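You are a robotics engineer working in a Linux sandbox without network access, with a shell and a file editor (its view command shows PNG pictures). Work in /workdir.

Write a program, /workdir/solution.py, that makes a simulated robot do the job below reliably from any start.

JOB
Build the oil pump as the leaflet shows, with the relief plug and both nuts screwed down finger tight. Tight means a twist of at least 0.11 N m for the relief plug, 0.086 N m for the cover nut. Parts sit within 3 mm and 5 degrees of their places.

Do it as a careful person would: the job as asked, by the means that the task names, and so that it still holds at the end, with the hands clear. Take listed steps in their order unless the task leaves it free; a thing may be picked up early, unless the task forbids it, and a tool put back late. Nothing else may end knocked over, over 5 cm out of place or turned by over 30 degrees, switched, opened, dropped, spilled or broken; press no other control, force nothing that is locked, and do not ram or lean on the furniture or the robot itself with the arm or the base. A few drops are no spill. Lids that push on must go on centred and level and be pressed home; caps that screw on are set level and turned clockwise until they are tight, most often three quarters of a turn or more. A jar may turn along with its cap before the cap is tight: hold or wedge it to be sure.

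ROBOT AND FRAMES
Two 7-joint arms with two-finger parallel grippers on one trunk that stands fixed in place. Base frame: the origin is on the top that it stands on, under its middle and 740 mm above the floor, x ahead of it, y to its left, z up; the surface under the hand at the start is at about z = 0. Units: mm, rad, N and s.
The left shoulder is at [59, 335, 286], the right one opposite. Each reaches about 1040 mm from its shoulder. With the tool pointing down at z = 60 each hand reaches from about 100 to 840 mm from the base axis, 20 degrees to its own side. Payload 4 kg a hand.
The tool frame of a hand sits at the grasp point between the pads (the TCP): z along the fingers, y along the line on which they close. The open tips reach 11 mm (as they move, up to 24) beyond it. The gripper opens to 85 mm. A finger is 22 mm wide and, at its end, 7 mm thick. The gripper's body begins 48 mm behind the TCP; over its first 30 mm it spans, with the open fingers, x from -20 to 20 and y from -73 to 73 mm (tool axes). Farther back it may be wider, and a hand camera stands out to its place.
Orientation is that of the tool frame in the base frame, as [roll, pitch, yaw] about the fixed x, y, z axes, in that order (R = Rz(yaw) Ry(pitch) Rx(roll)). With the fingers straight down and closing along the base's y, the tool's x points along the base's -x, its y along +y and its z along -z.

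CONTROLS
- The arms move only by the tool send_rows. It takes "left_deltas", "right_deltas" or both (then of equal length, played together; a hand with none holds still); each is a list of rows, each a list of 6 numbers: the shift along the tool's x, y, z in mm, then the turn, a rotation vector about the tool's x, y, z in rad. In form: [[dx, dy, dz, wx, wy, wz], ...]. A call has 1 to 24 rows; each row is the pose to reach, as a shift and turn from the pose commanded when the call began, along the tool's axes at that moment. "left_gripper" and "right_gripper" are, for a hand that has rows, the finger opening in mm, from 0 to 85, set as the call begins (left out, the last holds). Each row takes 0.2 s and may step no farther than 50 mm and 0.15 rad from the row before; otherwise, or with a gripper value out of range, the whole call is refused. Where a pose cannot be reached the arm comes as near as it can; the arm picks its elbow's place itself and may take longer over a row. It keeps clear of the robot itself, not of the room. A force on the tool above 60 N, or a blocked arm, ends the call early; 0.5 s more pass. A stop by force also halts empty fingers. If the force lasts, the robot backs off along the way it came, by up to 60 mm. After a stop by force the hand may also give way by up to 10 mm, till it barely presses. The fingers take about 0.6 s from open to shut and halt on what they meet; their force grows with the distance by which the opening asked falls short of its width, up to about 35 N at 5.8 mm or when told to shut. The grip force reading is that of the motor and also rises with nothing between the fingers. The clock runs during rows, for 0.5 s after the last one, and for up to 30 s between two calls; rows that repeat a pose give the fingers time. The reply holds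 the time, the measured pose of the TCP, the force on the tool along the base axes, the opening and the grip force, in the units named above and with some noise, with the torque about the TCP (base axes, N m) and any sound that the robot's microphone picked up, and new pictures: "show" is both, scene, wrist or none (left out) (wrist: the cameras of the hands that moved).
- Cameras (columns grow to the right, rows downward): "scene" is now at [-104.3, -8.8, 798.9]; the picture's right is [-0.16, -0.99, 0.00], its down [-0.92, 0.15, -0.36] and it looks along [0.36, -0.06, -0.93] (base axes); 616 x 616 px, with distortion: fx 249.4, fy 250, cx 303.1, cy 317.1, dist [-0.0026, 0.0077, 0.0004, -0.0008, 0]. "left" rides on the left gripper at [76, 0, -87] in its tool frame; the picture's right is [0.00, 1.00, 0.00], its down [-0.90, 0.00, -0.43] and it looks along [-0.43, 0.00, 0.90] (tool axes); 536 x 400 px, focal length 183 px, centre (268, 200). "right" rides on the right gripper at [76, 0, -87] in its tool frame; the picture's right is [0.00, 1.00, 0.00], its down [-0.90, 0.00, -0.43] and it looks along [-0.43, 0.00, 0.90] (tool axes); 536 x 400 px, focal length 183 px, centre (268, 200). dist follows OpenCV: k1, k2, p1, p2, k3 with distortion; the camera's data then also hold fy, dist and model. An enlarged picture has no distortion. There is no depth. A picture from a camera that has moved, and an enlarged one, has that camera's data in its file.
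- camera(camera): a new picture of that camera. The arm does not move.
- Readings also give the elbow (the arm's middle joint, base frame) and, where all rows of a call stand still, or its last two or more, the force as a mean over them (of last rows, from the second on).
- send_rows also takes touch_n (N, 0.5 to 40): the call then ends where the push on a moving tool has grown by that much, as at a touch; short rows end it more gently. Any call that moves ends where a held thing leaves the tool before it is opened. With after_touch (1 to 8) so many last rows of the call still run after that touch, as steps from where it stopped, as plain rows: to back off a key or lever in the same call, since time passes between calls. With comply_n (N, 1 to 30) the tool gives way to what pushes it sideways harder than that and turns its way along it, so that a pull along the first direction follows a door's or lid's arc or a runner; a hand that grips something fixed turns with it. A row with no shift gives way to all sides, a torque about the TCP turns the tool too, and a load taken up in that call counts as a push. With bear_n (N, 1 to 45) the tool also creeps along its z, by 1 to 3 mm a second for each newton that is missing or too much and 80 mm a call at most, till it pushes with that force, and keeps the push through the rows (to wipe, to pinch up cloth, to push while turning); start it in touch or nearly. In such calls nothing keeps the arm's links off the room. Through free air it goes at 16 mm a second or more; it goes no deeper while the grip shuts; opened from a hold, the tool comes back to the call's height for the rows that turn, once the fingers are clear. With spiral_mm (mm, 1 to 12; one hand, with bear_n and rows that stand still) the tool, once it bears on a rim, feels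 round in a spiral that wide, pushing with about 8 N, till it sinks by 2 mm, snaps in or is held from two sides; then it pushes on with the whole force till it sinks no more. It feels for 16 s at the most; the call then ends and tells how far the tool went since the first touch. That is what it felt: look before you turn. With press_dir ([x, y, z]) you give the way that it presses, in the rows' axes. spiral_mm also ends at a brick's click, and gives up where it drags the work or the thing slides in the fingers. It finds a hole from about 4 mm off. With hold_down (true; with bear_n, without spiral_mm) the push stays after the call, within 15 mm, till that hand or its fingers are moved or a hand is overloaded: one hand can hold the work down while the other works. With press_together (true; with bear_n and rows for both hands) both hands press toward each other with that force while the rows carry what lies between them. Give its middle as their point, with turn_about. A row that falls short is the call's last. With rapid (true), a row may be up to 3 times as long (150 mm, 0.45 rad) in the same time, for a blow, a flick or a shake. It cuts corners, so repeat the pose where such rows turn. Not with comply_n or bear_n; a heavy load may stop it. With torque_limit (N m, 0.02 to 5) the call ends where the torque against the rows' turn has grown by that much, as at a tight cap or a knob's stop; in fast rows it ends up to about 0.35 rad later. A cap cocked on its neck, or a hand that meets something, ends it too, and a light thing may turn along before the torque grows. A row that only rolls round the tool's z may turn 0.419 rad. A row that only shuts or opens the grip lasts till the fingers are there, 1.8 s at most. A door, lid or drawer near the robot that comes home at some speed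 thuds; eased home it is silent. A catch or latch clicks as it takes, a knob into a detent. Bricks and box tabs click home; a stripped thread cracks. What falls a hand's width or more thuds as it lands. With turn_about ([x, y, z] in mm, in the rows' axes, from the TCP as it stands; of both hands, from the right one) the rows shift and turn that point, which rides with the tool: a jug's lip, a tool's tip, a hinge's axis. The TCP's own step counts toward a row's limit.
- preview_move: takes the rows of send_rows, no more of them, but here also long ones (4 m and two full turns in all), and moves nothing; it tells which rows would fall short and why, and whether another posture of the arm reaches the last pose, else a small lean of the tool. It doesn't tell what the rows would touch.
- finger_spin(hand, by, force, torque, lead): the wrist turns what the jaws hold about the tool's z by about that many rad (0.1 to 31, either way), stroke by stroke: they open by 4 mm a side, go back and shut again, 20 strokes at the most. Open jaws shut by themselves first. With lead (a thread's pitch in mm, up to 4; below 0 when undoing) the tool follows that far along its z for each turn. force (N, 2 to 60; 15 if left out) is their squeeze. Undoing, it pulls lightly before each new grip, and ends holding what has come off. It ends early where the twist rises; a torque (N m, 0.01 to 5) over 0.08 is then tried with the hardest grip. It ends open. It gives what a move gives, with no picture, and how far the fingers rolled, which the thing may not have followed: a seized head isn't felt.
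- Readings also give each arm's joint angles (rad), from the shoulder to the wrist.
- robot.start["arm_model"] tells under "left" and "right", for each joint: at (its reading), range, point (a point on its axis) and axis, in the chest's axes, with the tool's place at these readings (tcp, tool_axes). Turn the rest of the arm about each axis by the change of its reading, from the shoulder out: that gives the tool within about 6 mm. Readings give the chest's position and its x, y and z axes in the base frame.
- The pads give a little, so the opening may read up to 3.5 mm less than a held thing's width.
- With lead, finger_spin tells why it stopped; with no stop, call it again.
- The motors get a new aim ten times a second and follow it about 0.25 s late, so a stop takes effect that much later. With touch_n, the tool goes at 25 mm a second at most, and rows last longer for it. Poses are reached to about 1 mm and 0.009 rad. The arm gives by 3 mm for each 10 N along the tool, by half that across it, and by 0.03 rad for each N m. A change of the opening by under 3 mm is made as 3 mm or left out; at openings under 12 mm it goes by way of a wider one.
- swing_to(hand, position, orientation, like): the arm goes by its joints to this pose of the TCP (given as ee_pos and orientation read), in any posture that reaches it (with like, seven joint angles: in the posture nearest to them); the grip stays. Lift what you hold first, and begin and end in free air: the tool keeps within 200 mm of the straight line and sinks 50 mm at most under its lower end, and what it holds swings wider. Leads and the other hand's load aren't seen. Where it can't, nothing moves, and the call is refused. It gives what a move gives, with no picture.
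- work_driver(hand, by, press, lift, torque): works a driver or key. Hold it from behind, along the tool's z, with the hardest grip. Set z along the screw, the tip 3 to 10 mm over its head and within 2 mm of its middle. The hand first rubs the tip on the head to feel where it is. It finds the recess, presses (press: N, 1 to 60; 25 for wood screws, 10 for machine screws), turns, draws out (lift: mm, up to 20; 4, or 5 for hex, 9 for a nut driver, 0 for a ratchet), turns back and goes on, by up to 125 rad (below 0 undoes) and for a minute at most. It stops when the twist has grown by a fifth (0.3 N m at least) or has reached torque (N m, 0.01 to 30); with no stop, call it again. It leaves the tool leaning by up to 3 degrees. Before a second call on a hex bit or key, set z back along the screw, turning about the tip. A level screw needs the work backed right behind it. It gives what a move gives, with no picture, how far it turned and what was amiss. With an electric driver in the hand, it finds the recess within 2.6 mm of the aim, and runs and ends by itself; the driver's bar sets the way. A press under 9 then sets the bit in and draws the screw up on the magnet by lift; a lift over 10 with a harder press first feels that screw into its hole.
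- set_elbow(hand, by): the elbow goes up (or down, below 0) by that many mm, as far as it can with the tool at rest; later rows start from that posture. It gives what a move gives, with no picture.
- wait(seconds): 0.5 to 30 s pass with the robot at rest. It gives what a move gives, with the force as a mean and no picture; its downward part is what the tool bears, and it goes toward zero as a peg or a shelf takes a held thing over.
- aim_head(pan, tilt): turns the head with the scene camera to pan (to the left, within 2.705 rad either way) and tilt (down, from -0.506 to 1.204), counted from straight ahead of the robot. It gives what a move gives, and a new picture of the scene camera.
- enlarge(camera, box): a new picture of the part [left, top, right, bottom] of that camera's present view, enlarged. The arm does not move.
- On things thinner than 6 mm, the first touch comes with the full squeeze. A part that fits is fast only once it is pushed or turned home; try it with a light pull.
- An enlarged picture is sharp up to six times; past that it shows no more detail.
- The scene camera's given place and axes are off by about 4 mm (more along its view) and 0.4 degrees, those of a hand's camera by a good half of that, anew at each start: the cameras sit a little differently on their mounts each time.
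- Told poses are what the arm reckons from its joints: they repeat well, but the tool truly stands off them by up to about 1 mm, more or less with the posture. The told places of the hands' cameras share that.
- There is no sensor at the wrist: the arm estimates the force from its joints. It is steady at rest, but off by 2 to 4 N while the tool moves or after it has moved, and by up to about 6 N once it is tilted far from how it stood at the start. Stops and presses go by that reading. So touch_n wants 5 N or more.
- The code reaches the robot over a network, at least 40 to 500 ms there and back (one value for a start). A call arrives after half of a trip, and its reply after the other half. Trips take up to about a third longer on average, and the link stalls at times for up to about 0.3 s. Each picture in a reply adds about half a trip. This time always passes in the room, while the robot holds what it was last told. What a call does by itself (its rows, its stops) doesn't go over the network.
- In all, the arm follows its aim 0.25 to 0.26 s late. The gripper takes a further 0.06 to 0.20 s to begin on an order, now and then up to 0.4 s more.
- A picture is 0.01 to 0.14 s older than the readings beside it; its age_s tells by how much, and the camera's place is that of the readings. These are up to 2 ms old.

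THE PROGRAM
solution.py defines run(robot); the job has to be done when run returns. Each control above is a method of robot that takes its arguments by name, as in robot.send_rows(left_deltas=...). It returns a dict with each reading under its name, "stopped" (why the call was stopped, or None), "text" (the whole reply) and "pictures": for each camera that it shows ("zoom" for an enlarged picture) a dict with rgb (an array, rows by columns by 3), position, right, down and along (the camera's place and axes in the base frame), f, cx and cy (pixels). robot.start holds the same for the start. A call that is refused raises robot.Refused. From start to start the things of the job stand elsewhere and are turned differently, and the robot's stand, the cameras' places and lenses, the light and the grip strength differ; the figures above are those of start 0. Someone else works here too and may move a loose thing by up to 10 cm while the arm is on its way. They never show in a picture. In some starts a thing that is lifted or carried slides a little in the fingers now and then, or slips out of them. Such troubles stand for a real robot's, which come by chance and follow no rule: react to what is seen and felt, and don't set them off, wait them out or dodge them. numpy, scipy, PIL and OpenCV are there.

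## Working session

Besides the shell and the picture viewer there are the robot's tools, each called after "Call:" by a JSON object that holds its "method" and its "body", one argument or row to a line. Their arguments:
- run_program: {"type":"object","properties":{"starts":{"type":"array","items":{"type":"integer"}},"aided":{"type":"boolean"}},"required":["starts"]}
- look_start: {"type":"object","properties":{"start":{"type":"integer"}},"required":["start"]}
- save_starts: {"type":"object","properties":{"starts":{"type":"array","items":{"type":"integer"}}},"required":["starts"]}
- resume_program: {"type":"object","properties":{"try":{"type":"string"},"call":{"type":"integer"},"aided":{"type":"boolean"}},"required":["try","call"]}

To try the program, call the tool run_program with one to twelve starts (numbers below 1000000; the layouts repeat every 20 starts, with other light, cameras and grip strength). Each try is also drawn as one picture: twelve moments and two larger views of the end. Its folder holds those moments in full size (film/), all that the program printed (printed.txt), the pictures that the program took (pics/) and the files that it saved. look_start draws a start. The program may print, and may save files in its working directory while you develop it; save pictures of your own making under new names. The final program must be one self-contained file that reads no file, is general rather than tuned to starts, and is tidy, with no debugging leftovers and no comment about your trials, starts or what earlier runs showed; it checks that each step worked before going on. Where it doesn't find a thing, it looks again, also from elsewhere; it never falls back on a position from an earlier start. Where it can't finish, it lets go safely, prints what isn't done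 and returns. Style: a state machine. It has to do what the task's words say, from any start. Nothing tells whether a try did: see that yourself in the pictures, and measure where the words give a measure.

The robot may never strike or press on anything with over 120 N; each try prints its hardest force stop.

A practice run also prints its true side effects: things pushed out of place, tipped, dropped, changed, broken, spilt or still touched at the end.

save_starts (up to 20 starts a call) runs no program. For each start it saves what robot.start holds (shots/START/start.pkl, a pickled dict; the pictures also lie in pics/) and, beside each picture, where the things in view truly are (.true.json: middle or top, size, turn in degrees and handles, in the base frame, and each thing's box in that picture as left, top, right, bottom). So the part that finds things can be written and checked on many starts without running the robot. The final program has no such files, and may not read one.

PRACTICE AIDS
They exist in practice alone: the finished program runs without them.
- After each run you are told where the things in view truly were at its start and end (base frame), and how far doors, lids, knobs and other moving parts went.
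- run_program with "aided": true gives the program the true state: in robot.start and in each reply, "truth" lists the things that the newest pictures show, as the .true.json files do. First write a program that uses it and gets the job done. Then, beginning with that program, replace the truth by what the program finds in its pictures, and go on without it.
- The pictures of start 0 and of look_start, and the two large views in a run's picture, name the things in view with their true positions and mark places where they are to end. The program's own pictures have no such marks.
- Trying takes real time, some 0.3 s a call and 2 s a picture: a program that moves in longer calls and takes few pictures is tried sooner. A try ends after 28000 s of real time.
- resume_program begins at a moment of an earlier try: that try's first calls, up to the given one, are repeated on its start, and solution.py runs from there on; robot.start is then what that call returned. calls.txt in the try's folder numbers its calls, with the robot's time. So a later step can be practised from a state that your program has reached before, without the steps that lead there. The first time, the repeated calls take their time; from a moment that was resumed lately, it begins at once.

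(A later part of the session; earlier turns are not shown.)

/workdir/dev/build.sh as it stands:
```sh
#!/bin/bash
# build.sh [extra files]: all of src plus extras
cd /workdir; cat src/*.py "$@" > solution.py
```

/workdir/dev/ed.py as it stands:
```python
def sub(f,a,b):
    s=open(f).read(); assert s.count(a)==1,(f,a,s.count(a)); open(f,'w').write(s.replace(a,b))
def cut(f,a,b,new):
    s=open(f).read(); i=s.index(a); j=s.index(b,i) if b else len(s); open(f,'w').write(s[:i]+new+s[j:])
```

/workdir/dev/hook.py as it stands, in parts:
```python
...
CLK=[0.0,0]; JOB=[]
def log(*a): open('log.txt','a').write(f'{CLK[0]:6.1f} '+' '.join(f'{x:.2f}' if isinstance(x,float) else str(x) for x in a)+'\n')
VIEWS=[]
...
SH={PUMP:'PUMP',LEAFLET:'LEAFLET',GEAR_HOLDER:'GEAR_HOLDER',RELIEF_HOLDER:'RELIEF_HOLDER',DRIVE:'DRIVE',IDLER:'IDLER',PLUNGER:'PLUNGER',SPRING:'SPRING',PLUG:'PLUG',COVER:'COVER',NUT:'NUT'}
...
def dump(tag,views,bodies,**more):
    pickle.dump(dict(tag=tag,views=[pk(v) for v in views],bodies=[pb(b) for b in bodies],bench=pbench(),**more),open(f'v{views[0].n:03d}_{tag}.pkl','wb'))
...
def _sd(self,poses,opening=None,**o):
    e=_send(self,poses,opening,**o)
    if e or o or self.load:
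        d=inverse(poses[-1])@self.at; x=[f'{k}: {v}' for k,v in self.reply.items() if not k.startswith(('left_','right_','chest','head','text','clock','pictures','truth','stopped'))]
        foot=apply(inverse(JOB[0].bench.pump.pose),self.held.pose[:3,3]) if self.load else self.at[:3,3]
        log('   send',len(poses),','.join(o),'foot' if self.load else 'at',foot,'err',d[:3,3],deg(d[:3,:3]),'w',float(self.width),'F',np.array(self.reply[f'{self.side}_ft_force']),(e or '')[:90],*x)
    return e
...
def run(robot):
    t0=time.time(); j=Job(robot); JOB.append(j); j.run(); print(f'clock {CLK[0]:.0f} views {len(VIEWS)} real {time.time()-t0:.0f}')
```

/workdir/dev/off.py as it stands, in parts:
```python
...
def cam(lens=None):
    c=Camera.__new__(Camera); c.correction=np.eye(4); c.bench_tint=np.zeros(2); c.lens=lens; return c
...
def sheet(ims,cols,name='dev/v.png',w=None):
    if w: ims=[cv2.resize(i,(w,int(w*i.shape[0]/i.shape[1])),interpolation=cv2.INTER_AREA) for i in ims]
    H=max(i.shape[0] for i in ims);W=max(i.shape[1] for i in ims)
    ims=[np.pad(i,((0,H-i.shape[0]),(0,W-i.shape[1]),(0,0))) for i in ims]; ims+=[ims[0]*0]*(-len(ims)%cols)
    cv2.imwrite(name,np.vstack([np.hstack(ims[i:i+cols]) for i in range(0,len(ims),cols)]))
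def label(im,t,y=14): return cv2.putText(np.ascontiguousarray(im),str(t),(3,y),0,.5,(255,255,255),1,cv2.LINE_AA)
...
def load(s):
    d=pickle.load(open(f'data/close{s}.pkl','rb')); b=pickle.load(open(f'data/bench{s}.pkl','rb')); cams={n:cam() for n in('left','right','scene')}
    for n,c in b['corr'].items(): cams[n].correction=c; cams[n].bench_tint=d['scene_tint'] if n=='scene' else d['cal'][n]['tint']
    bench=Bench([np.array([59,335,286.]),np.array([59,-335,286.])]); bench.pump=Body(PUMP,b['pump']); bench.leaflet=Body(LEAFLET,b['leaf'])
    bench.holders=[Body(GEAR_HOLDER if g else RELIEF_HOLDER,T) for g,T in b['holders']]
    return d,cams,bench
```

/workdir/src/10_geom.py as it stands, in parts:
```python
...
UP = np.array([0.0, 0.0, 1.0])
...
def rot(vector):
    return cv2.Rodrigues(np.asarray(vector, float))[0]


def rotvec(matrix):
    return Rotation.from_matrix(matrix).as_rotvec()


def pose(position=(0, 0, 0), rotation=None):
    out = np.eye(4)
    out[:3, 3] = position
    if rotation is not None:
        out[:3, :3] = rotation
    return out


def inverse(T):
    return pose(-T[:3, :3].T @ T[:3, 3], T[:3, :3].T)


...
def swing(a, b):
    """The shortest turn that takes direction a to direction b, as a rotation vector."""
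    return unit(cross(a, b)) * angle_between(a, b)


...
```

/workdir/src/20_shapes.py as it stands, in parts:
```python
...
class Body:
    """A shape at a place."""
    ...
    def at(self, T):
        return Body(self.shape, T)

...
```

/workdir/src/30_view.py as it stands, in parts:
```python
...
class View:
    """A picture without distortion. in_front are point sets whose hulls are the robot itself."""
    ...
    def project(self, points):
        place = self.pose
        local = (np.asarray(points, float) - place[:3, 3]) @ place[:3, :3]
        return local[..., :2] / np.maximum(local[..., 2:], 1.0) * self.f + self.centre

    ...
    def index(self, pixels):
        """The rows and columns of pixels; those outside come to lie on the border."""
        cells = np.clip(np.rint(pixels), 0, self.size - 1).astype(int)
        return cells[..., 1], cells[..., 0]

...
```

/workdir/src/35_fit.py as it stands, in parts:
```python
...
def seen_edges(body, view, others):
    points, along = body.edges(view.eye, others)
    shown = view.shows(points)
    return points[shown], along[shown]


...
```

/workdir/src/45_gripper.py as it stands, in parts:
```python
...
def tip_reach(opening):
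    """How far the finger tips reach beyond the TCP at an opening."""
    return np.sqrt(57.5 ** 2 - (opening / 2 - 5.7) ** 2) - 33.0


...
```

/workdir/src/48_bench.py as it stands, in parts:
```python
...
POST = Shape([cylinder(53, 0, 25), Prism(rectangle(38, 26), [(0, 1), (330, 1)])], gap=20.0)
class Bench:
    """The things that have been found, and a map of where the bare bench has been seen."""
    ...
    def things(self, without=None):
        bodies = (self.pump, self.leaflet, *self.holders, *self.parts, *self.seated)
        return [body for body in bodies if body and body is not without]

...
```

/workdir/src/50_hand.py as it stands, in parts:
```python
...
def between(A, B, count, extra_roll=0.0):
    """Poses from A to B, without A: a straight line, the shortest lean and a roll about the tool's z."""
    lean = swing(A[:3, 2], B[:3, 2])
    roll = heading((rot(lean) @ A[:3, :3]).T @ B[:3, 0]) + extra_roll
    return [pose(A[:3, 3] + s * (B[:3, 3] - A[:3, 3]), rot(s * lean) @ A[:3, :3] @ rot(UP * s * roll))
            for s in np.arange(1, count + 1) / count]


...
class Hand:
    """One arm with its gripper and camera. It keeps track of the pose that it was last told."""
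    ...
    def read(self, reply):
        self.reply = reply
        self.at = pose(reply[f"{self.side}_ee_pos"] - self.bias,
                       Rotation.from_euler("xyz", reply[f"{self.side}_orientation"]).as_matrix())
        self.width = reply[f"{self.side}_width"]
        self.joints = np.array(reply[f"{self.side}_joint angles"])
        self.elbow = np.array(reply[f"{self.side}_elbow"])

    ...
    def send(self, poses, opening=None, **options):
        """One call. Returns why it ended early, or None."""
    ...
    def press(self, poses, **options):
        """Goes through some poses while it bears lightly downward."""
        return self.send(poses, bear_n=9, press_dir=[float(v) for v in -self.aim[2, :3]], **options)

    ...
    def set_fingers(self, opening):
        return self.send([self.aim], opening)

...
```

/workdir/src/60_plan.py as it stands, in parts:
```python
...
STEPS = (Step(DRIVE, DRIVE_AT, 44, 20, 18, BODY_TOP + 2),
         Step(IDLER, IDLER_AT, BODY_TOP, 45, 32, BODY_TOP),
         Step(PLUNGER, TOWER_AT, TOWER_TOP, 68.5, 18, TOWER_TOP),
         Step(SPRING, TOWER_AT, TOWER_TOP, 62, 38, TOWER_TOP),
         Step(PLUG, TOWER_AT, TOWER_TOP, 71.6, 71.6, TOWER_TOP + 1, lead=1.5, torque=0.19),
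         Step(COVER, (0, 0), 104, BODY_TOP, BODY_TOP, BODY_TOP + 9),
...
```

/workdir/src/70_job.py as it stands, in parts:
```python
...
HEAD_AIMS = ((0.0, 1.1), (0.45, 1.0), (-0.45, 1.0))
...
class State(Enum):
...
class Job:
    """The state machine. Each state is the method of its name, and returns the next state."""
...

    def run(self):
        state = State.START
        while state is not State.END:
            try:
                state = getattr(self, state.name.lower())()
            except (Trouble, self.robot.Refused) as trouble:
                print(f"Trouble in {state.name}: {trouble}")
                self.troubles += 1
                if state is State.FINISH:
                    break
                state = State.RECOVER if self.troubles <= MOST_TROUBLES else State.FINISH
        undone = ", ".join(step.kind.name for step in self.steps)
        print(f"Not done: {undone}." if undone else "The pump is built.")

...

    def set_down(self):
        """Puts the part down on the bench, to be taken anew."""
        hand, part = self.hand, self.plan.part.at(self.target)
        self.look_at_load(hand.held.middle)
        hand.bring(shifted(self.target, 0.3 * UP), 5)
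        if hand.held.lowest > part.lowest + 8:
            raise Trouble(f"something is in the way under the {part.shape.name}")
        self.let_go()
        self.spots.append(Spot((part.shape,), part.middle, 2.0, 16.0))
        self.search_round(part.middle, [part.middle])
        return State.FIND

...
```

```bash
cd /workdir && cut -c1-250 runs/020_start0/log.txt | head -170
```

```text
   0.0 START drive gear None
  10.4 SURVEY drive gear None
  10.4 MAP drive gear None
  10.4 CALIBRATE drive gear None
  50.0   cal 7 [300.49 -70.32  -0.01] -89.81 0.76 [ 0.98  0.74 -5.04] [-0.01  0.16 -0.03]
  83.8   cal 12 [299.81 -70.24  -0.  ] -90.13 0.80 [ 0.88 -0.69 -1.65] [ 0.04 -0.12 -0.02]
  83.8 MAP drive gear right
  83.8   spots 1 [('plung', 158, 29, 0.7), ('gear', 461, 95, 0.4), ('gear', 282, 34, 1.0), ('gear', 185, 185, 0.8), ('cover', 290, 34, 0.4), ('cover', 190, 188, 0.3), ('gear', 282, 34, 1.0), ('cover', 785, 148, 0.3), ('cover', 538, 78, 1.0), ('cover'
 111.8   spot 17 cover [538.56  78.37   8.  ] 0.95 -> cover [540.31  77.35  14.  ] t0 0.78
 133.5   spot 20 spring [440.47 -20.13  15.  ] 0.98 -> spring [440.05 -20.44  16.  ] t0 0.76
 154.1   spot 23 gear [282.4   34.39  25.  ] 1.00 -> gear [290.16  36.49  12.5 ] t0 0.70
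 174.7   spot 26 plunger [ 183.35 -181.23   12.  ] 0.98 -> plunger [ 182.92 -180.71   10.  ] t0 0.86
 199.0   spot 30 plunger [ 377.49 -215.91   12.  ] 0.99 -> plug [ 375.22 -215.25   10.4 ] t0 0.76
 216.9   spot 33 plunger [ 373.8  -379.46   12.  ] 0.91 -> nut [ 375.97 -382.27    6.  ] t0 0.80
 240.0   spot 36 gear [185.22 185.67  25.  ] 0.81 -> gear [188.65 187.03  43.  ] t0 0.67
 259.3   spot 40 plunger [158.28  29.06  12.  ] 0.73 -> nut [165.75  29.64   6.  ] t0 0.78
 259.3 CHOOSE drive gear right
 259.3   plan right seat gear [188.65 187.03  43.  ] t0 lean 0.00 w 12 26.00 tips 54.00
 259.3 GRASP drive gear right
 270.3   hover 44 0.74 [ 0.02  0.39 -0.03] [-0.24 -0.08 -0.04]
 274.3    send 8 touch_n at [188.97 187.24  78.5 ] err [-0.39  0.28 -0.03] [-0.23  0.25  0.29] w 25.90 F [-0.2  1.2  0.6]  right joints allow a turn about the tool's z of: [4.014, -3.491]
 275.8 CARRY drive gear right
 280.9    send 18  foot [-16.89   0.18  65.28] err [ 0.26  0.08 -1.27] [-0.09 -0.23 -0.32] w 12.20 F [-1.   0.9 -3.7]  right joints allow a turn about the tool's z of: [4.712, -3.84]
 280.9 SEAT drive gear right
 280.9   in hand 45 0.70 0.57 shift [-0.08 -0.29  0.09] turn [ 0.19 -0.04 -0.36]
 280.9   pump 0.83 [-0.22 -0.12 -0.  ] [-0.11]
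 284.6    send 7 touch_n foot [-17.16  -0.42  46.29] err [ 0.42 -0.14  0.22] [ 0.1  -0.16  0.29] w 12.20 F [-0.6  0.1 -1.6]  right joints allow a turn about the tool's z of: [4.712, -3.84]
 287.1    send 8 touch_n foot [-17.19   0.33  17.99] err [ 0.27  0.43 -0.98] [-0.01  0.13 -0.11] w 12.20 F [-0.5  0.7  2.7]  right joints allow a turn about the tool's z of: [4.712, -3.84]
 289.4    send 1  foot [-16.89   0.13  18.09] err [-0.34 -0.11 -0.1 ] [-0.   -0.    0.11] w 19.80 F [0.1 0.1 1. ]  right joints allow a turn about the tool's z of: [4.712, -3.84]
 291.1 CHECK drive gear right
 301.0   in seat 46 0.71 [ 0.49  0.17 -0.52] turn [-0.09 -0.09 35.94] colour 1.00
 301.0 CHOOSE idler gear right
 301.0   plan right seat gear [290.16  36.49  12.5 ] t0 lean 0.00 w 38.40 52.40 tips 16.50
 301.0 GRASP idler gear right
 308.4   hover 48 0.78 [-0.05 -0.   -0.03] [-0.16 -0.09  0.07]
 312.4    send 8 touch_n at [289.77  36.84  39.4 ] err [ 0.29 -0.28 -0.04] [-0.01 -0.07  0.04] w 51.80 F [-0.5  0.4  0.7]  right joints allow a turn about the tool's z of: [4.712, -3.491]
 314.5 CARRY idler gear right
 319.4    send 17  foot [17.09  0.37 63.67] err [0.04 0.44 0.33] [ 0.09  0.   -0.02] w 38.40 F [-0.4  0.  -0.5]  right joints allow a turn about the tool's z of: [4.712, -3.84]
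 319.4 SEAT idler gear right
 319.4   in hand 49 0.75 0.67 shift [-0.13 -0.23  0.24] turn [ 0.04  0.3  -0.01]
 319.4   pump 0.84 [-0.11 -0.27  0.  ] [-0.12]
 322.3    send 3 touch_n foot [17.    0.11 59.33] err [0.17 0.2  0.17] [ 0.13  0.24 -0.16] w 38.40 F [ 0.1  0.2 -0.6]  right joints allow a turn about the tool's z of: [4.712, -3.84]
 324.4    send 6 touch_n foot [17.51 -0.36 42.94] err [-0.16 -0.1   0.07] [ 0.06 -0.22 -0.1 ] w 38.40 F [ 0.6  0.  -1.1]  right joints allow a turn about the tool's z of: [4.712, -3.84]
 325.8    send 1  foot [17.44  0.01 42.94] err [ 0.2   0.24 -0.  ] [-0.11 -0.    0.29] w 46.70 F [ 0.  -0.1 -0.3]  right joints allow a turn about the tool's z of: [4.712, -3.84]
 327.5 CHECK idler gear right
 337.9   in seat 50 0.74 [-0.08  0.34 -0.37] turn [ 0.12  0.21 34.87] colour 1.00
 337.9 CHOOSE relief plunger right
 337.9   plan left seat plunger [ 182.92 -180.71   10.  ] t0 lean 0.00 w 14 28.00 tips 12.50
 337.9 GRASP relief plunger right
 354.0   hover 52 0.86 [ 0.22  0.22 -0.19] [ 0.25  0.01 -8.78]
 358.0    send 8 touch_n at [ 183.2 -180.1   36.4] err [-0.45 -0.24  0.4 ] [-0.06  0.05 -0.19] w 28.20 F [1.3 1.5 0.8]  left joints allow a turn about the tool's z of: [2.967, -0.175]
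 359.6 CARRY relief plunger left
 364.2    send 16  foot [ 0.54 66.3  85.92] err [0.61 0.26 0.09] [-0.09 -0.11  0.27] w 14.10 F [-1.4  1.1 -0.5]  left joints allow a turn about the tool's z of: [3.316, -3.491]
 364.2 SEAT relief plunger left
 364.2   in hand 53 0.75 0.74 shift [-0.01  0.03  0.02] turn [0.03 0.55 0.04]
 364.2   pump 0.69 [ 0.26  0.57 -0.  ] [-0.01]
 366.9    send 4 touch_n foot [-0.16 66.31 81.41] err [-0.03  0.37  0.11] [ 0.05  0.44 -0.16] w 14.10 F [-1.9  0.  -1. ]  left joints allow a turn about the tool's z of: [3.316, -3.491]
 368.8    send 5 touch_n foot [-0.48 66.69 74.  ] err [ 0.52  0.02 -5.5 ] [ 0.23 -0.25 -0.16] w 14.10 F [-0.4  0.4 -3.6] stopped in row 4 (left hand): the force on the tool changed by as much as was asked; the c left joints allow a turn about the too
 380.1    send 3 bear_n,press_dir,spiral_mm foot [-0.54 65.48 67.71] err [-1.76  0.61  6.32] [ 0.05  1.2  -0.75] w 13.40 F [-1.5  1.4  0.7] stopped in row 3 (left hand): it sank and bears again, or is held from two sides; the comm left joints allow a
 381.6    send 3 touch_n foot [-0.52 65.72 67.8 ] err [-0.35  0.21  0.71] [-0.18 -0.14  0.01] w 13.40 F [-2.8  0.2 -2. ]  left joints allow a turn about the tool's z of: [3.316, -3.491]
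 382.9    send 1  foot [-0.28 68.   68.7 ] err [ 1.82 -0.82 -0.92] [0.18 0.4  0.  ] w 22.40 F [-1.4 -0.3 -1.7]  left joints allow a turn about the tool's z of: [3.316, -3.491]
 384.4 CHECK relief plunger left
 388.8   in seat 54 0.73 [-0.04 -0.1  63.35] turn [-0.02 -0.02  0.41] colour 1.00
 388.8 TROUBLE check Trouble('the relief plunger is not home')
 388.8 RECOVER relief plunger left
 391.3 CHOOSE relief plunger left
 391.3   plan left seat plunger [366.38 -70.05  91.34] t0 lean 0.02 w 14 28.00 tips 12.50
 391.3 GRASP relief plunger left
 395.6   hover 55 0.47 [ 1.01 -3.29  0.  ] [ 0.49  0.14 -0.27]
 399.6    send 8 touch_n at [367.5 -73.5 118.1] err [-0.05 -0.06  0.23] [0.08 0.09 0.04] w 27.50 F [0.4 0.9 0.8]  left joints allow a turn about the tool's z of: [2.443, -4.363]
 402.3 TROUBLE grasp Trouble('the fingers did not close on the relief plunger')
 402.3 RECOVER relief plunger left
 409.5   spots 56 [('plung', 361, -59, 1.0)]
 432.3   spot 57 plunger [361.37 -59.45  12.  ] 1.00 -> plug [366.62 -68.08  75.5 ] t160 0.50
 432.3 SURVEY relief plunger left
 452.2 MAP relief plunger None
 452.2   spots 61 []
 468.9   spots 67 []
 472.7   spots 68 []
 478.4   spots 69 []
 484.4   spots 70 []
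 489.3   spots 71 []
 494.7   spots 72 []
 499.4   spots 73 []
 507.4   spots 74 []
 513.9   spots 75 []
 519.3   spots 76 []
 523.1   spots 77 []
 527.7   spots 78 []
 533.2   spots 79 []
 538.0   spots 80 []
 544.2   spots 81 []
 550.3   spots 82 []
 560.8   spots 83 []
 574.4   spots 84 []
 584.2   spots 85 []
 595.0   spots 86 []
 604.3   spots 87 []
 612.3   spots 88 []
 620.3   spots 89 []
 628.7   spots 90 []
 636.6   spots 91 []
 644.0   spots 92 []
 644.0 SURVEY relief plunger left
 648.1 MAP relief plunger None
 648.1   spots 94 []
 648.1 FINISH relief plunger None
```

```bash
cd /workdir && cat >> dev/off.py <<'E'
def ub(b): return b and Body(globals()[b[0]],b[1])
def uv(d,cams):
    c=cams.setdefault(d['cam'],cam()); c.correction=d['corr'].copy(); c.bench_tint=d['tint']; c.name=d['cam']
    v=View(dict(d['pic'],rgb=cv2.imdecode(d['png'],1)),c); v.told=d['told']; v.clear=np.unpackbits(d['clear'])[:v.clear.size].reshape(v.clear.shape)>0; v.n=d['n']; return v
def rundir(r,s=None): return sorted(glob.glob(f'runs/{int(r):03d}_start{s if s is not None else "*"}'))[0]
def undump(f):
    d=pickle.load(open(f,'rb')); cams={}; d['views']=[uv(v,cams) for v in d['views']]; d['bodies']=[ub(b) for b in d['bodies']]; x=d['bench']
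    b=Bench([np.array([59,335,286.]),np.array([59,-335,286.])]); b.pump,b.leaflet=ub(x['pump']),ub(x['leaflet'])
    b.holders,b.parts,b.seated=([ub(y) for y in x[k]] for k in('holders','parts','seated'))
    b.unknown,b.bare=(np.unpackbits(x[k])[:b.bare.size].reshape(b.bare.shape)>0 for k in('unknown','bare')); d['bench']=b; return d
def get(r,s,n): return undump(glob.glob(f'{rundir(r,s)}/v{int(n):03d}_*.pkl')[0])
E
cat > dev/show.py <<'E'
"""show.py run start n[,n..] [cols] [width] [raw]"""
exec(open('dev/off.py').read())
r,s=sys.argv[1:3]; ims=[]; raw=len(sys.argv)>6
for n in sys.argv[3].split(','):
    d=get(r,s,n); b=d['bench']
    for v in d['views']:
        bodies=[x for x in d['bodies'][:1] if x]; im=cv2.resize(v.rgb[...,::-1].copy(),None,fx=2,fy=2,interpolation=cv2.INTER_CUBIC)
        if not raw:
          for body,col,oth in [(x,(255,0,255),b.things()) for x in bodies]+([(b.pump,(0,255,0),bodies+b.seated)] if d['tag']!='cal' else []):
            P=seen_edges(body,v,oth)[0]
            for u in (v.project(P)+.5)*2-.5: cv2.circle(im,(int(u[0]*8),int(u[1]*8)),9,col,-1,cv2.LINE_AA,3)
        ims.append(label(im,f"{v.n} {d['tag']}",20))
sheet(ims,int(sys.argv[4]) if len(sys.argv)>4 else 2,w=int(sys.argv[5]) if len(sys.argv)>5 else 750)
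E
python3 dev/show.py 20 0 53,54,55,56 2 750
```

```text
(no output)
```

View /workdir/dev/v.png

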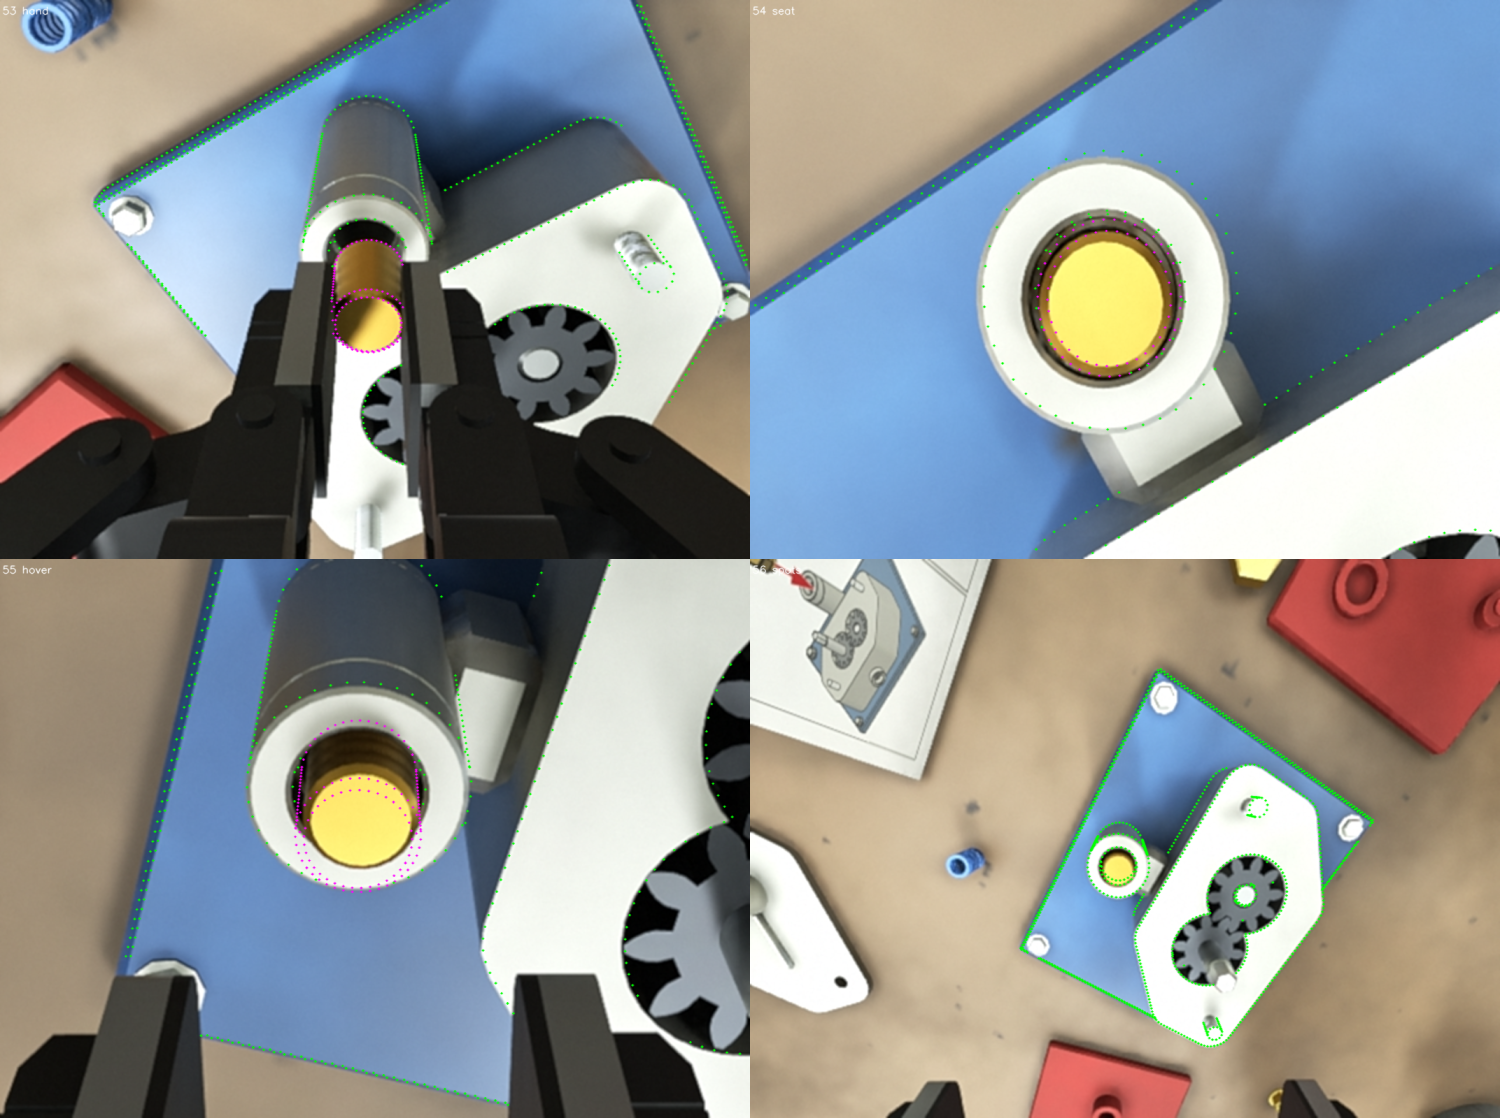

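```bash
cd /workdir && grep -n -E "^ *(14[0-9]|15[0-9]|16[0-9]|17[0-9]|18[0-5])\b" runs/020_start0/calls.txt | cut -c1-140 | sed -n '1,60p' | awk 'NR%1==0' | tail -32
cat > dev/e10.py <<'E'
def run(robot):
    np.set_printoptions(precision=2,suppress=True,linewidth=220)
    h=Hand(robot,'left'); T0=h.at
    def rep(tag):
        d=inverse(T0)@h.at; e=inverse(h.aim)@h.at; print(f"{tag:10s} t{h.reply['clock']:.1f} rel",d[:3,3],np.degrees(rotvec(d[:3,:3])),'err',e[:3,3],np.degrees(rotvec(e[:3,:3])))
    for i in range(4): h.read(robot.wait(seconds=1.0)); rep('wait')
    for i in range(6): h.send([h.aim]*3); rep('still')
    for i in range(3):
        h.send([h.aim]*1); rep('still1')
    for i in range(3): h.read(robot.wait(seconds=1.0)); rep('wait')
    for i in range(4):
        h.send([T0@pose([0,0,-10])]*4); rep('up'); h.send([T0]*4); rep('down')
    for x in (.3,.6,.9,1.2,1.5,1.2,.9,.6,.3,0):
        h.send([T0@pose([x,0,0])]*4); rep(f'x{x}')
    for i in range(3):
        h.send([T0@pose([0,0,-5])]+[T0@pose([0,0,-10])]*3,touch_n=6); rep('up t'); h.send([T0@pose([0,0,-5])]+[T0]*3,touch_n=6); rep('down t')
E
dev/build.sh dev/e10.py
```

```text
154:154 325.8 s send_rows
155:155 327.5 s send_rows
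156:156 328.1 s preview_move
157:157 330.2 s send_rows
158:158 331.7 s send_rows
159:159 332.1 s enlarge
160:160 333.0 s preview_move
161:161 337.9 s send_rows
162:162 338.3 s enlarge
163:163 340.3 s preview_move
164:164 345.1 s send_rows
165:165 345.6 s preview_move
166:166 349.9 s send_rows
167:167 354.0 s send_rows
168:168 354.4 s enlarge
169:169 358.0 s send_rows
170:170 359.6 s send_rows
171:171 360.1 s preview_move
172:172 364.2 s send_rows
173:173 364.6 s enlarge
174:174 366.9 s send_rows
175:175 368.8 s send_rows
176:176 380.1 s send_rows
177:177 381.6 s send_rows
178:178 382.9 s send_rows
179:179 384.4 s send_rows
180:180 384.9 s preview_move
181:181 387.1 s send_rows
182:182 388.8 s send_rows
183:183 389.2 s enlarge
184:184 391.3 s send_rows
185:185 392.6 s preview_move
```

Call:
{"method": "resume_program", "body": {
  "try": "020_start0",
  "call": 172
}}

```text
start 0: the program crashed; ended at 364 s after 0 calls; force stops 0; side effects: op plunger is still touched; picture: runs/021_start0/film.png
truly, at the start (base frame, mm): drive gear middle [188.0, 187.0, 43.0], turned -170.0 degrees; idler gear middle [290.0, 37.0, 13.0], turned 164.0 degrees; relief plunger middle [183.0, -181.0, 10.0], turned -166.0 degrees; relief spring middle [440.0, -20.0, 16.0], turned 156.0 degrees; pump cover middle [540.0, 78.0, 14.0], turned 136.0 degrees; relief plug middle [375.0, -215.0, 11.0], turned -99.0 degrees; cover nut middle [165.0, 30.0, 6.0], turned -73.0 degrees; cover nut middle [376.0, -382.0, 6.0], turned -76.0 degrees; leaflet middle [581.0, -255.0, 133.0], turned -89.0 degrees; relief valve holder middle [295.0, -285.0, 11.0], turned -90.0 degrees; pump gear holder middle [272.0, 141.0, 13.0], turned -77.0 degrees; oil filter middle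 [680.0, 330.0, 55.0], turned -90.0 degrees; engine oil bottle middle [670.0, 450.0, 112.0], turned -82.0 degrees; brake cleaner can middle [680.0, -600.0, 108.0], turned -70.0 degrees
truly, at the end (base frame, mm): drive gear middle [300.0, -54.0, 61.0], turned 165.0 degrees; idler gear middle [300.0, -87.0, 45.0], turned 140.0 degrees; relief plunger middle [366.0, -71.0, 96.0], turned -128.0 degrees; relief spring middle [440.0, -20.0, 16.0], turned 156.0 degrees; pump cover middle [540.0, 78.0, 14.0], turned 136.0 degrees; relief plug middle [375.0, -215.0, 11.0], turned -99.0 degrees; cover nut middle [165.0, 30.0, 6.0], turned -73.0 degrees; cover nut middle [376.0, -382.0, 6.0], turned -76.0 degrees; relief valve holder middle [295.0, -285.0, 11.0], turned -90.0 degrees; pump gear holder middle [272.0, 141.0, 13.0], turned -77.0 degrees; leaflet middle [581.0, -255.0, 133.0], turned -89.0 degrees
Traceback (most recent call last):
  File "solution.py", line 1957, in run
    h=Hand(robot,'left'); T0=h.at
  File "solution.py", line 977, in __init__
    self.camera = Camera(robot, side)
                  ~~~~~~^^^^^^^^^^^^^
  File "solution.py", line 392, in __init__
    self.lens = robot.start["pictures"][name]
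                ~~~~~~~~~~~~~~~~~~~~~~~^^^^^^
KeyError: 'left'
```

```bash
cd /workdir && cat >> dev/hook.py <<'E'
import io,zlib,base64,copy
class Counting:
    def __init__(s,r): s.r=r; s.start=r.start; s.Refused=r.Refused
    def __getattr__(s,k):
        def call(**a):
            out=getattr(s.r,k)(**a); CLK[1]+=1; return out
        return call
def freeze(job):
    class P(pickle.Pickler):
        def persistent_id(s,o):
            if o is job.robot: return 'robot'
            if isinstance(o,Shape): return SH.get(o) or ('POST' if o is POST else 'COLUMN')
            if o is job.overview: return 'list'
            if o is job.head_aims: return 'aims'
            if o is job.bench.cells: return 'cells'
            if isinstance(o,Step): return f'step{STEPS.index(o)}'
            if isinstance(o,np.ndarray) and o.ndim==3 and o.dtype==np.uint8: return f'zeros{o.shape}'
            if isinstance(o,Iterator): return 'iter'
    b=io.BytesIO(); P(b).dump(job.__dict__); return zlib.compress(b.getvalue())
def thaw(data,robot):
    class U(pickle.Unpickler):
        def find_class(s,m,n): return globals()[n] if n in('Hand','Camera','Bench','Body','Plan','Grip','Spot') else super().find_class(m,n)
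        def persistent_load(s,k):
            if k.startswith('zeros'): return np.zeros(eval(k[5:]),np.uint8)
            if k.startswith('step'): return STEPS[int(k[4:])]
            return dict(robot=robot,list=[],aims=itertools.cycle(HEAD_AIMS),iter=iter(()),cells=Bench([]).cells).get(k,globals().get(k))
    j=Job.__new__(Job); j.__dict__.update(U(io.BytesIO(zlib.decompress(data))).load()); return j
def _keep(name):
    f=getattr(Job,name)
    def g(self):
        try: open(f's{CLK[1]:04d}_{name}.z','wb').write(freeze(self))
        except Exception as e: log('freeze failed',repr(e))
        return f(self)
    setattr(Job,name,g)
for _s in('find','choose','seat','screw','check','set_down'): _keep(_s)
def run(robot):
    t0=time.time(); robot=Counting(robot); first=State.START
    if 'FROZEN' in globals(): j=thaw(base64.b64decode(FROZEN[0]),robot); first=State[FROZEN[1]]; CLK[1]=FROZEN[2]
    else: j=Job(robot)
    JOB.append(j)
    if 'experiment' in globals(): experiment(j)
    else: j.run(first)
    print(f'clock {CLK[0]:.0f} views {len(VIEWS)} real {time.time()-t0:.0f}')
E
python3 - <<'E'
exec(open('dev/ed.py').read())
sub('src/70_job.py','''    def run(self):
        state = State.START
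''','''    def run(self, state=State.START):
''')
s=open('dev/hook.py').read()
s=s.replace('''def run(robot):
    t0=time.time(); j=Job(robot); JOB.append(j); j.run(); print(f'clock {CLK[0]:.0f} views {len(VIEWS)} real {time.time()-t0:.0f}')
''','').replace("'pictures','truth','stopped'))]","'pictures','truth','stopped','left joints','right joints'))]").replace("(e or '')[:90]","(e or '').replace('the force on the tool changed by as much as was asked','TOUCH').split('; the comm')[0][:120]")
open('dev/hook.py','w').write(s)
E
cat > dev/res.sh <<'E'
#!/bin/bash
# res.sh rundir call state [extras]
cd /workdir; f=$(printf "runs/$1/s%04d_$3.z" $2); echo "FROZEN=('$(base64 -w0 $f)','${3^^}',$2)" > /tmp/frozen.py; shift 3
dev/build.sh dev/hook.py /tmp/frozen.py "$@"
E
chmod +x dev/res.sh
python3 - <<'E'
s=open('/workdir/dev/e10.py').read().replace("h=Hand(robot,'left'); T0=h.at","h=Hand.__new__(Hand); h.robot=robot; h.side='left'; h.bias=np.zeros(3); h.read(robot.start); T0=h.aim=h.at")
open('/workdir/dev/e10.py','w').write(s)
E
dev/build.sh dev/e10.py
```

```text
(no output)
```

Call:
{"method": "resume_program", "body": {
  "try": "020_start0",
  "call": 172
}}

```text
start 0: the program ran to its end; ended at 432 s after 40 calls; force stops 0; side effects: op plunger is still touched; picture: runs/022_start0/film.png
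truly, at the start (base frame, mm): drive gear middle [188.0, 187.0, 43.0], turned -170.0 degrees; idler gear middle [290.0, 37.0, 13.0], turned 164.0 degrees; relief plunger middle [183.0, -181.0, 10.0], turned -166.0 degrees; relief spring middle [440.0, -20.0, 16.0], turned 156.0 degrees; pump cover middle [540.0, 78.0, 14.0], turned 136.0 degrees; relief plug middle [375.0, -215.0, 11.0], turned -99.0 degrees; cover nut middle [165.0, 30.0, 6.0], turned -73.0 degrees; cover nut middle [376.0, -382.0, 6.0], turned -76.0 degrees; leaflet middle [581.0, -255.0, 133.0], turned -89.0 degrees; relief valve holder middle [295.0, -285.0, 11.0], turned -90.0 degrees; pump gear holder middle [272.0, 141.0, 13.0], turned -77.0 degrees; oil filter middle [680.0, 330.0, 55.0], turned -90.0 degrees; engine oil bottle middle [670.0, 450.0, 112.0], turned -82.0 degrees; brake cleaner can middle [680.0, -600.0, 108.0], turned -70.0 degrees
truly, at the end (base frame, mm): drive gear middle [300.0, -54.0, 61.0], turned 165.0 degrees; idler gear middle [300.0, -87.0, 45.0], turned 140.0 degrees; relief plunger middle [366.0, -71.0, 96.0], turned -129.0 degrees; relief plug middle [375.0, -215.0, 11.0], turned -99.0 degrees; cover nut middle [165.0, 30.0, 6.0], turned -73.0 degrees; cover nut middle [376.0, -382.0, 6.0], turned -76.0 degrees; relief valve holder middle [295.0, -285.0, 11.0], turned -90.0 degrees; pump gear holder middle [272.0, 141.0, 13.0], turned -77.0 degrees; leaflet middle [581.0, -255.0, 133.0], turned -89.0 degrees
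 [ 0.07 -0.    0.  ]
wait       t390.3 rel [-0.05 -0.09  0.1 ] [ 0.07 -0.    0.  ] err [-0.05 -0.09  0.1 ] [ 0.07 -0.    0.  ]
up         t392.0 rel [ 0.14 -0.31 -9.9 ] [ 0.07 -0.    0.  ] err [ 0.14 -0.31  0.1 ] [ 0.07 -0.    0.  ]
down       t393.7 rel [ 0.24  0.21 -0.2 ] [0. 0. 0.] err [ 0.24  0.21 -0.2 ] [0. 0. 0.]
up         t395.5 rel [ -0.07  -0.07 -10.  ] [ 0.07 -0.    0.  ] err [-0.07 -0.07 -0.  ] [ 0.07 -0.    0.  ]
down       t397.2 rel [ 0.14  0.04 -0.2 ] [0. 0. 0.] err [ 0.14  0.04 -0.2 ] [0. 0. 0.]
up         t398.9 rel [-0.11  0.07 -9.7 ] [ 0.07 -0.    0.  ] err [-0.11  0.07  0.3 ] [ 0.07 -0.    0.  ]
down       t400.7 rel [0.11 0.4  0.3 ] [ 0.07 -0.    0.  ] err [0.11 0.4  0.3 ] [ 0.07 -0.    0.  ]
up         t402.4 rel [  0.02  -0.12 -10.2 ] [0. 0. 0.] err [ 0.02 -0.12 -0.2 ] [0. 0. 0.]
down       t404.1 rel [ 0.27  0.07 -0.4 ] [0. 0. 0.] err [ 0.27  0.07 -0.4 ] [0. 0. 0.]
x0.3       t405.9 rel [ 0.27  0.07 -0.4 ] [ 0.07 -0.    0.  ] err [-0.03  0.07 -0.4 ] [ 0.07 -0.    0.  ]
x0.6       t407.6 rel [ 0.27  0.07 -0.4 ] [ 0.07 -0.    0.  ] err [-0.33  0.07 -0.4 ] [ 0.07 -0.    0.  ]
x0.9       t409.3 rel [ 0.27  0.07 -0.4 ] [ 0.07 -0.    0.  ] err [-0.63  0.07 -0.4 ] [ 0.07 -0.    0.  ]
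x1.2       t411.1 rel [ 1.31 -0.53 -0.1 ] [ 0.07 -0.    0.  ] err [ 0.11 -0.53 -0.1 ] [ 0.07 -0.    0.  ]
x1.5       t412.8 rel [ 1.78  0.47 -0.4 ] [ 0.07 -0.    0.  ] err [ 0.28  0.47 -0.4 ] [ 0.07 -0.    0.  ]
x1.2       t414.5 rel [ 1.78  0.47 -0.4 ] [ 0.07 -0.    0.  ] err [ 0.58  0.47 -0.4 ] [ 0.07 -0.    0.  ]
x0.9       t416.3 rel [ 1.19 -0.34 -0.1 ] [0. 0. 0.] err [ 0.29 -0.34 -0.1 ] [0. 0. 0.]
x0.6       t418.0 rel [ 0.37  0.25 -0.  ] [0. 0. 0.] err [-0.23  0.25 -0.  ] [0. 0. 0.]
x0.3       t419.7 rel [0.37 0.25 0.1 ] [ 0.07 -0.    0.  ] err [0.07 0.25 0.1 ] [ 0.07 -0.    0.  ]
x0         t421.5 rel [0.37 0.25 0.1 ] [ 0.07 -0.    0.  ] err [0.37 0.25 0.1 ] [ 0.07 -0.    0.  ]
up t       t423.2 rel [ 0.15 -0.08 -9.6 ] [0. 0. 0.] err [ 0.15 -0.08  0.4 ] [0. 0. 0.]
down t     t424.9 rel [ 0.15  0.26 -0.1 ] [0. 0. 0.] err [ 0.15  0.26 -0.1 ] [0. 0. 0.]
up t       t426.6 rel [-0.07 -0.07 -9.5 ] [ 0.07 -0.    0.  ] err [-0.07 -0.07  0.5 ] [ 0.07 -0.    0.  ]
down t     t428.4 rel [ 0.04 -0.14  0.5 ] [ 0.07 -0.    0.  ] err [ 0.04 -0.14  0.5 ] [ 0.07 -0.    0.  ]
up t       t430.1 rel [  0.08   0.19 -10.2 ] [0. 0. 0.] err [ 0.08  0.19 -0.2 ] [0. 0. 0.]
down t     t431.9 rel [-0.22  0.01 -0.3 ] [ 0.07 -0.    0.  ] err [-0.22  0.01 -0.3 ] [ 0.07 -0.    0.  ]
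```

```bash
cd /workdir && cat runs/022_start0/printed.txt
```

```text
wait       t366.1 rel [-0.05 -0.09  0.1 ] [ 0.07 -0.    0.  ] err [-0.05 -0.09  0.1 ] [ 0.07 -0.    0.  ]
wait       t368.1 rel [-0.05 -0.09  0.1 ] [ 0.07 -0.    0.  ] err [-0.05 -0.09  0.1 ] [ 0.07 -0.    0.  ]
wait       t370.0 rel [-0.05 -0.09  0.1 ] [ 0.07 -0.    0.  ] err [-0.05 -0.09  0.1 ] [ 0.07 -0.    0.  ]
wait       t371.9 rel [-0.05 -0.09  0.1 ] [ 0.07 -0.    0.  ] err [-0.05 -0.09  0.1 ] [ 0.07 -0.    0.  ]
still      t373.4 rel [-0.05 -0.09  0.1 ] [ 0.07 -0.    0.  ] err [-0.05 -0.09  0.1 ] [ 0.07 -0.    0.  ]
still      t375.0 rel [-0.05 -0.09 -0.  ] [ 0.07 -0.    0.  ] err [-0.05 -0.09 -0.  ] [ 0.07 -0.    0.  ]
still      t376.5 rel [-0.05 -0.09  0.1 ] [ 0.07 -0.    0.  ] err [-0.05 -0.09  0.1 ] [ 0.07 -0.    0.  ]
still      t378.1 rel [-0.05 -0.09  0.1 ] [ 0.07 -0.    0.  ] err [-0.05 -0.09  0.1 ] [ 0.07 -0.    0.  ]
still      t379.6 rel [-0.05 -0.09  0.1 ] [ 0.07 -0.    0.  ] err [-0.05 -0.09  0.1 ] [ 0.07 -0.    0.  ]
still      t381.1 rel [-0.05 -0.09  0.1 ] [ 0.07 -0.    0.  ] err [-0.05 -0.09  0.1 ] [ 0.07 -0.    0.  ]
still1     t382.2 rel [-0.05 -0.09  0.1 ] [ 0.07 -0.    0.  ] err [-0.05 -0.09  0.1 ] [ 0.07 -0.    0.  ]
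still1     t383.4 rel [-0.05 -0.09  0.1 ] [ 0.07 -0.    0.  ] err [-0.05 -0.09  0.1 ] [ 0.07 -0.    0.  ]
still1     t384.5 rel [-0.05 -0.09  0.1 ] [ 0.07 -0.    0.  ] err [-0.05 -0.09  0.1 ] [ 0.07 -0.    0.  ]
wait       t386.4 rel [-0.05 -0.09  0.1 ] [ 0.07 -0.    0.  ] err [-0.05 -0.09  0.1 ] [ 0.07 -0.    0.  ]
wait       t388.4 rel [-0.05 -0.09  0.1 ] [ 0.07 -0.    0.  ] err [-0.05 -0.09  0.1 ] [ 0.07 -0.    0.  ]
wait       t390.3 rel [-0.05 -0.09  0.1 ] [ 0.07 -0.    0.  ] err [-0.05 -0.09  0.1 ] [ 0.07 -0.    0.  ]
up         t392.0 rel [ 0.14 -0.31 -9.9 ] [ 0.07 -0.    0.  ] err [ 0.14 -0.31  0.1 ] [ 0.07 -0.    0.  ]
down       t393.7 rel [ 0.24  0.21 -0.2 ] [0. 0. 0.] err [ 0.24  0.21 -0.2 ] [0. 0. 0.]
up         t395.5 rel [ -0.07  -0.07 -10.  ] [ 0.07 -0.    0.  ] err [-0.07 -0.07 -0.  ] [ 0.07 -0.    0.  ]
down       t397.2 rel [ 0.14  0.04 -0.2 ] [0. 0. 0.] err [ 0.14  0.04 -0.2 ] [0. 0. 0.]
up         t398.9 rel [-0.11  0.07 -9.7 ] [ 0.07 -0.    0.  ] err [-0.11  0.07  0.3 ] [ 0.07 -0.    0.  ]
down       t400.7 rel [0.11 0.4  0.3 ] [ 0.07 -0.    0.  ] err [0.11 0.4  0.3 ] [ 0.07 -0.    0.  ]
up         t402.4 rel [  0.02  -0.12 -10.2 ] [0. 0. 0.] err [ 0.02 -0.12 -0.2 ] [0. 0. 0.]
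down       t404.1 rel [ 0.27  0.07 -0.4 ] [0. 0. 0.] err [ 0.27  0.07 -0.4 ] [0. 0. 0.]
x0.3       t405.9 rel [ 0.27  0.07 -0.4 ] [ 0.07 -0.    0.  ] err [-0.03  0.07 -0.4 ] [ 0.07 -0.    0.  ]
x0.6       t407.6 rel [ 0.27  0.07 -0.4 ] [ 0.07 -0.    0.  ] err [-0.33  0.07 -0.4 ] [ 0.07 -0.    0.  ]
x0.9       t409.3 rel [ 0.27  0.07 -0.4 ] [ 0.07 -0.    0.  ] err [-0.63  0.07 -0.4 ] [ 0.07 -0.    0.  ]
x1.2       t411.1 rel [ 1.31 -0.53 -0.1 ] [ 0.07 -0.    0.  ] err [ 0.11 -0.53 -0.1 ] [ 0.07 -0.    0.  ]
x1.5       t412.8 rel [ 1.78  0.47 -0.4 ] [ 0.07 -0.    0.  ] err [ 0.28  0.47 -0.4 ] [ 0.07 -0.    0.  ]
x1.2       t414.5 rel [ 1.78  0.47 -0.4 ] [ 0.07 -0.    0.  ] err [ 0.58  0.47 -0.4 ] [ 0.07 -0.    0.  ]
x0.9       t416.3 rel [ 1.19 -0.34 -0.1 ] [0. 0. 0.] err [ 0.29 -0.34 -0.1 ] [0. 0. 0.]
x0.6       t418.0 rel [ 0.37  0.25 -0.  ] [0. 0. 0.] err [-0.23  0.25 -0.  ] [0. 0. 0.]
x0.3       t419.7 rel [0.37 0.25 0.1 ] [ 0.07 -0.    0.  ] err [0.07 0.25 0.1 ] [ 0.07 -0.    0.  ]
x0         t421.5 rel [0.37 0.25 0.1 ] [ 0.07 -0.    0.  ] err [0.37 0.25 0.1 ] [ 0.07 -0.    0.  ]
up t       t423.2 rel [ 0.15 -0.08 -9.6 ] [0. 0. 0.] err [ 0.15 -0.08  0.4 ] [0. 0. 0.]
down t     t424.9 rel [ 0.15  0.26 -0.1 ] [0. 0. 0.] err [ 0.15  0.26 -0.1 ] [0. 0. 0.]
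up t       t426.6 rel [-0.07 -0.07 -9.5 ] [ 0.07 -0.    0.  ] err [-0.07 -0.07  0.5 ] [ 0.07 -0.    0.  ]
down t     t428.4 rel [ 0.04 -0.14  0.5 ] [ 0.07 -0.    0.  ] err [ 0.04 -0.14  0.5 ] [ 0.07 -0.    0.  ]
up t       t430.1 rel [  0.08   0.19 -10.2 ] [0. 0. 0.] err [ 0.08  0.19 -0.2 ] [0. 0. 0.]
down t     t431.9 rel [-0.22  0.01 -0.3 ] [ 0.07 -0.    0.  ] err [-0.22  0.01 -0.3 ] [ 0.07 -0.    0.  ]
```

```bash
cd /workdir && cat > dev/e11.py <<'E'
def run(robot):
    np.set_printoptions(precision=2,suppress=True,linewidth=220)
    h=Hand.__new__(Hand); h.robot=robot; h.side='left'; h.bias=np.zeros(3); h.read(robot.start); h.aim=h.at; h.opening=28
    def go(p,n=None,**o):
        T=pose(p,R); n=n or int(np.linalg.norm(T[:3,3]-h.aim[:3,3])/30)+1
        return h.send(between(h.aim,T,n)+[T]*3,**o)
    R=h.at[:3,:3]; R=rot(swing(R[:,2],-UP))@R
    go([183.1,-180.5,15.2+tip_reach(14)]); h.set_fingers(0); off=h.at[:3,3]-[183.1,-180.5,0]; print('off',off,h.width)
    C=np.array([366.6,-69.9,0])
    def rep(tag,e=None): print(f"{tag:10s} t{h.reply['clock']:.1f} foot",h.at[:3,3]-off-C,np.degrees(rotvec(R.T@h.at[:3,:3])),'F',h.reply['left_ft_force'],(e or '').split('; the comm')[0][26:],[f'{k}: {v}' for k,v in h.reply.items() if not k.startswith(('left','right','chest','head','text','clock','pictures','truth','stopped'))])
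    go(h.aim[:3,3]+[0,0,110]); go(C+off+[0,0,110])
    for d in ([0,0],[.5,0],[-.5,0],[0,.5],[0,-.5],[1,0],[-1,0],[0,1],[0,-1]):
        go(C+off+[*d,83]); rep(f'over {d}')
        rep('  press',h.press([h.aim]*2))
        if (h.at[2,3]-off[2])>66.3: rep('  spiral',h.press([h.aim]*3,spiral_mm=2))
        go(h.at[:3,3]+[0,0,20])
E
dev/build.sh dev/e11.py
```

```text
(no output)
```

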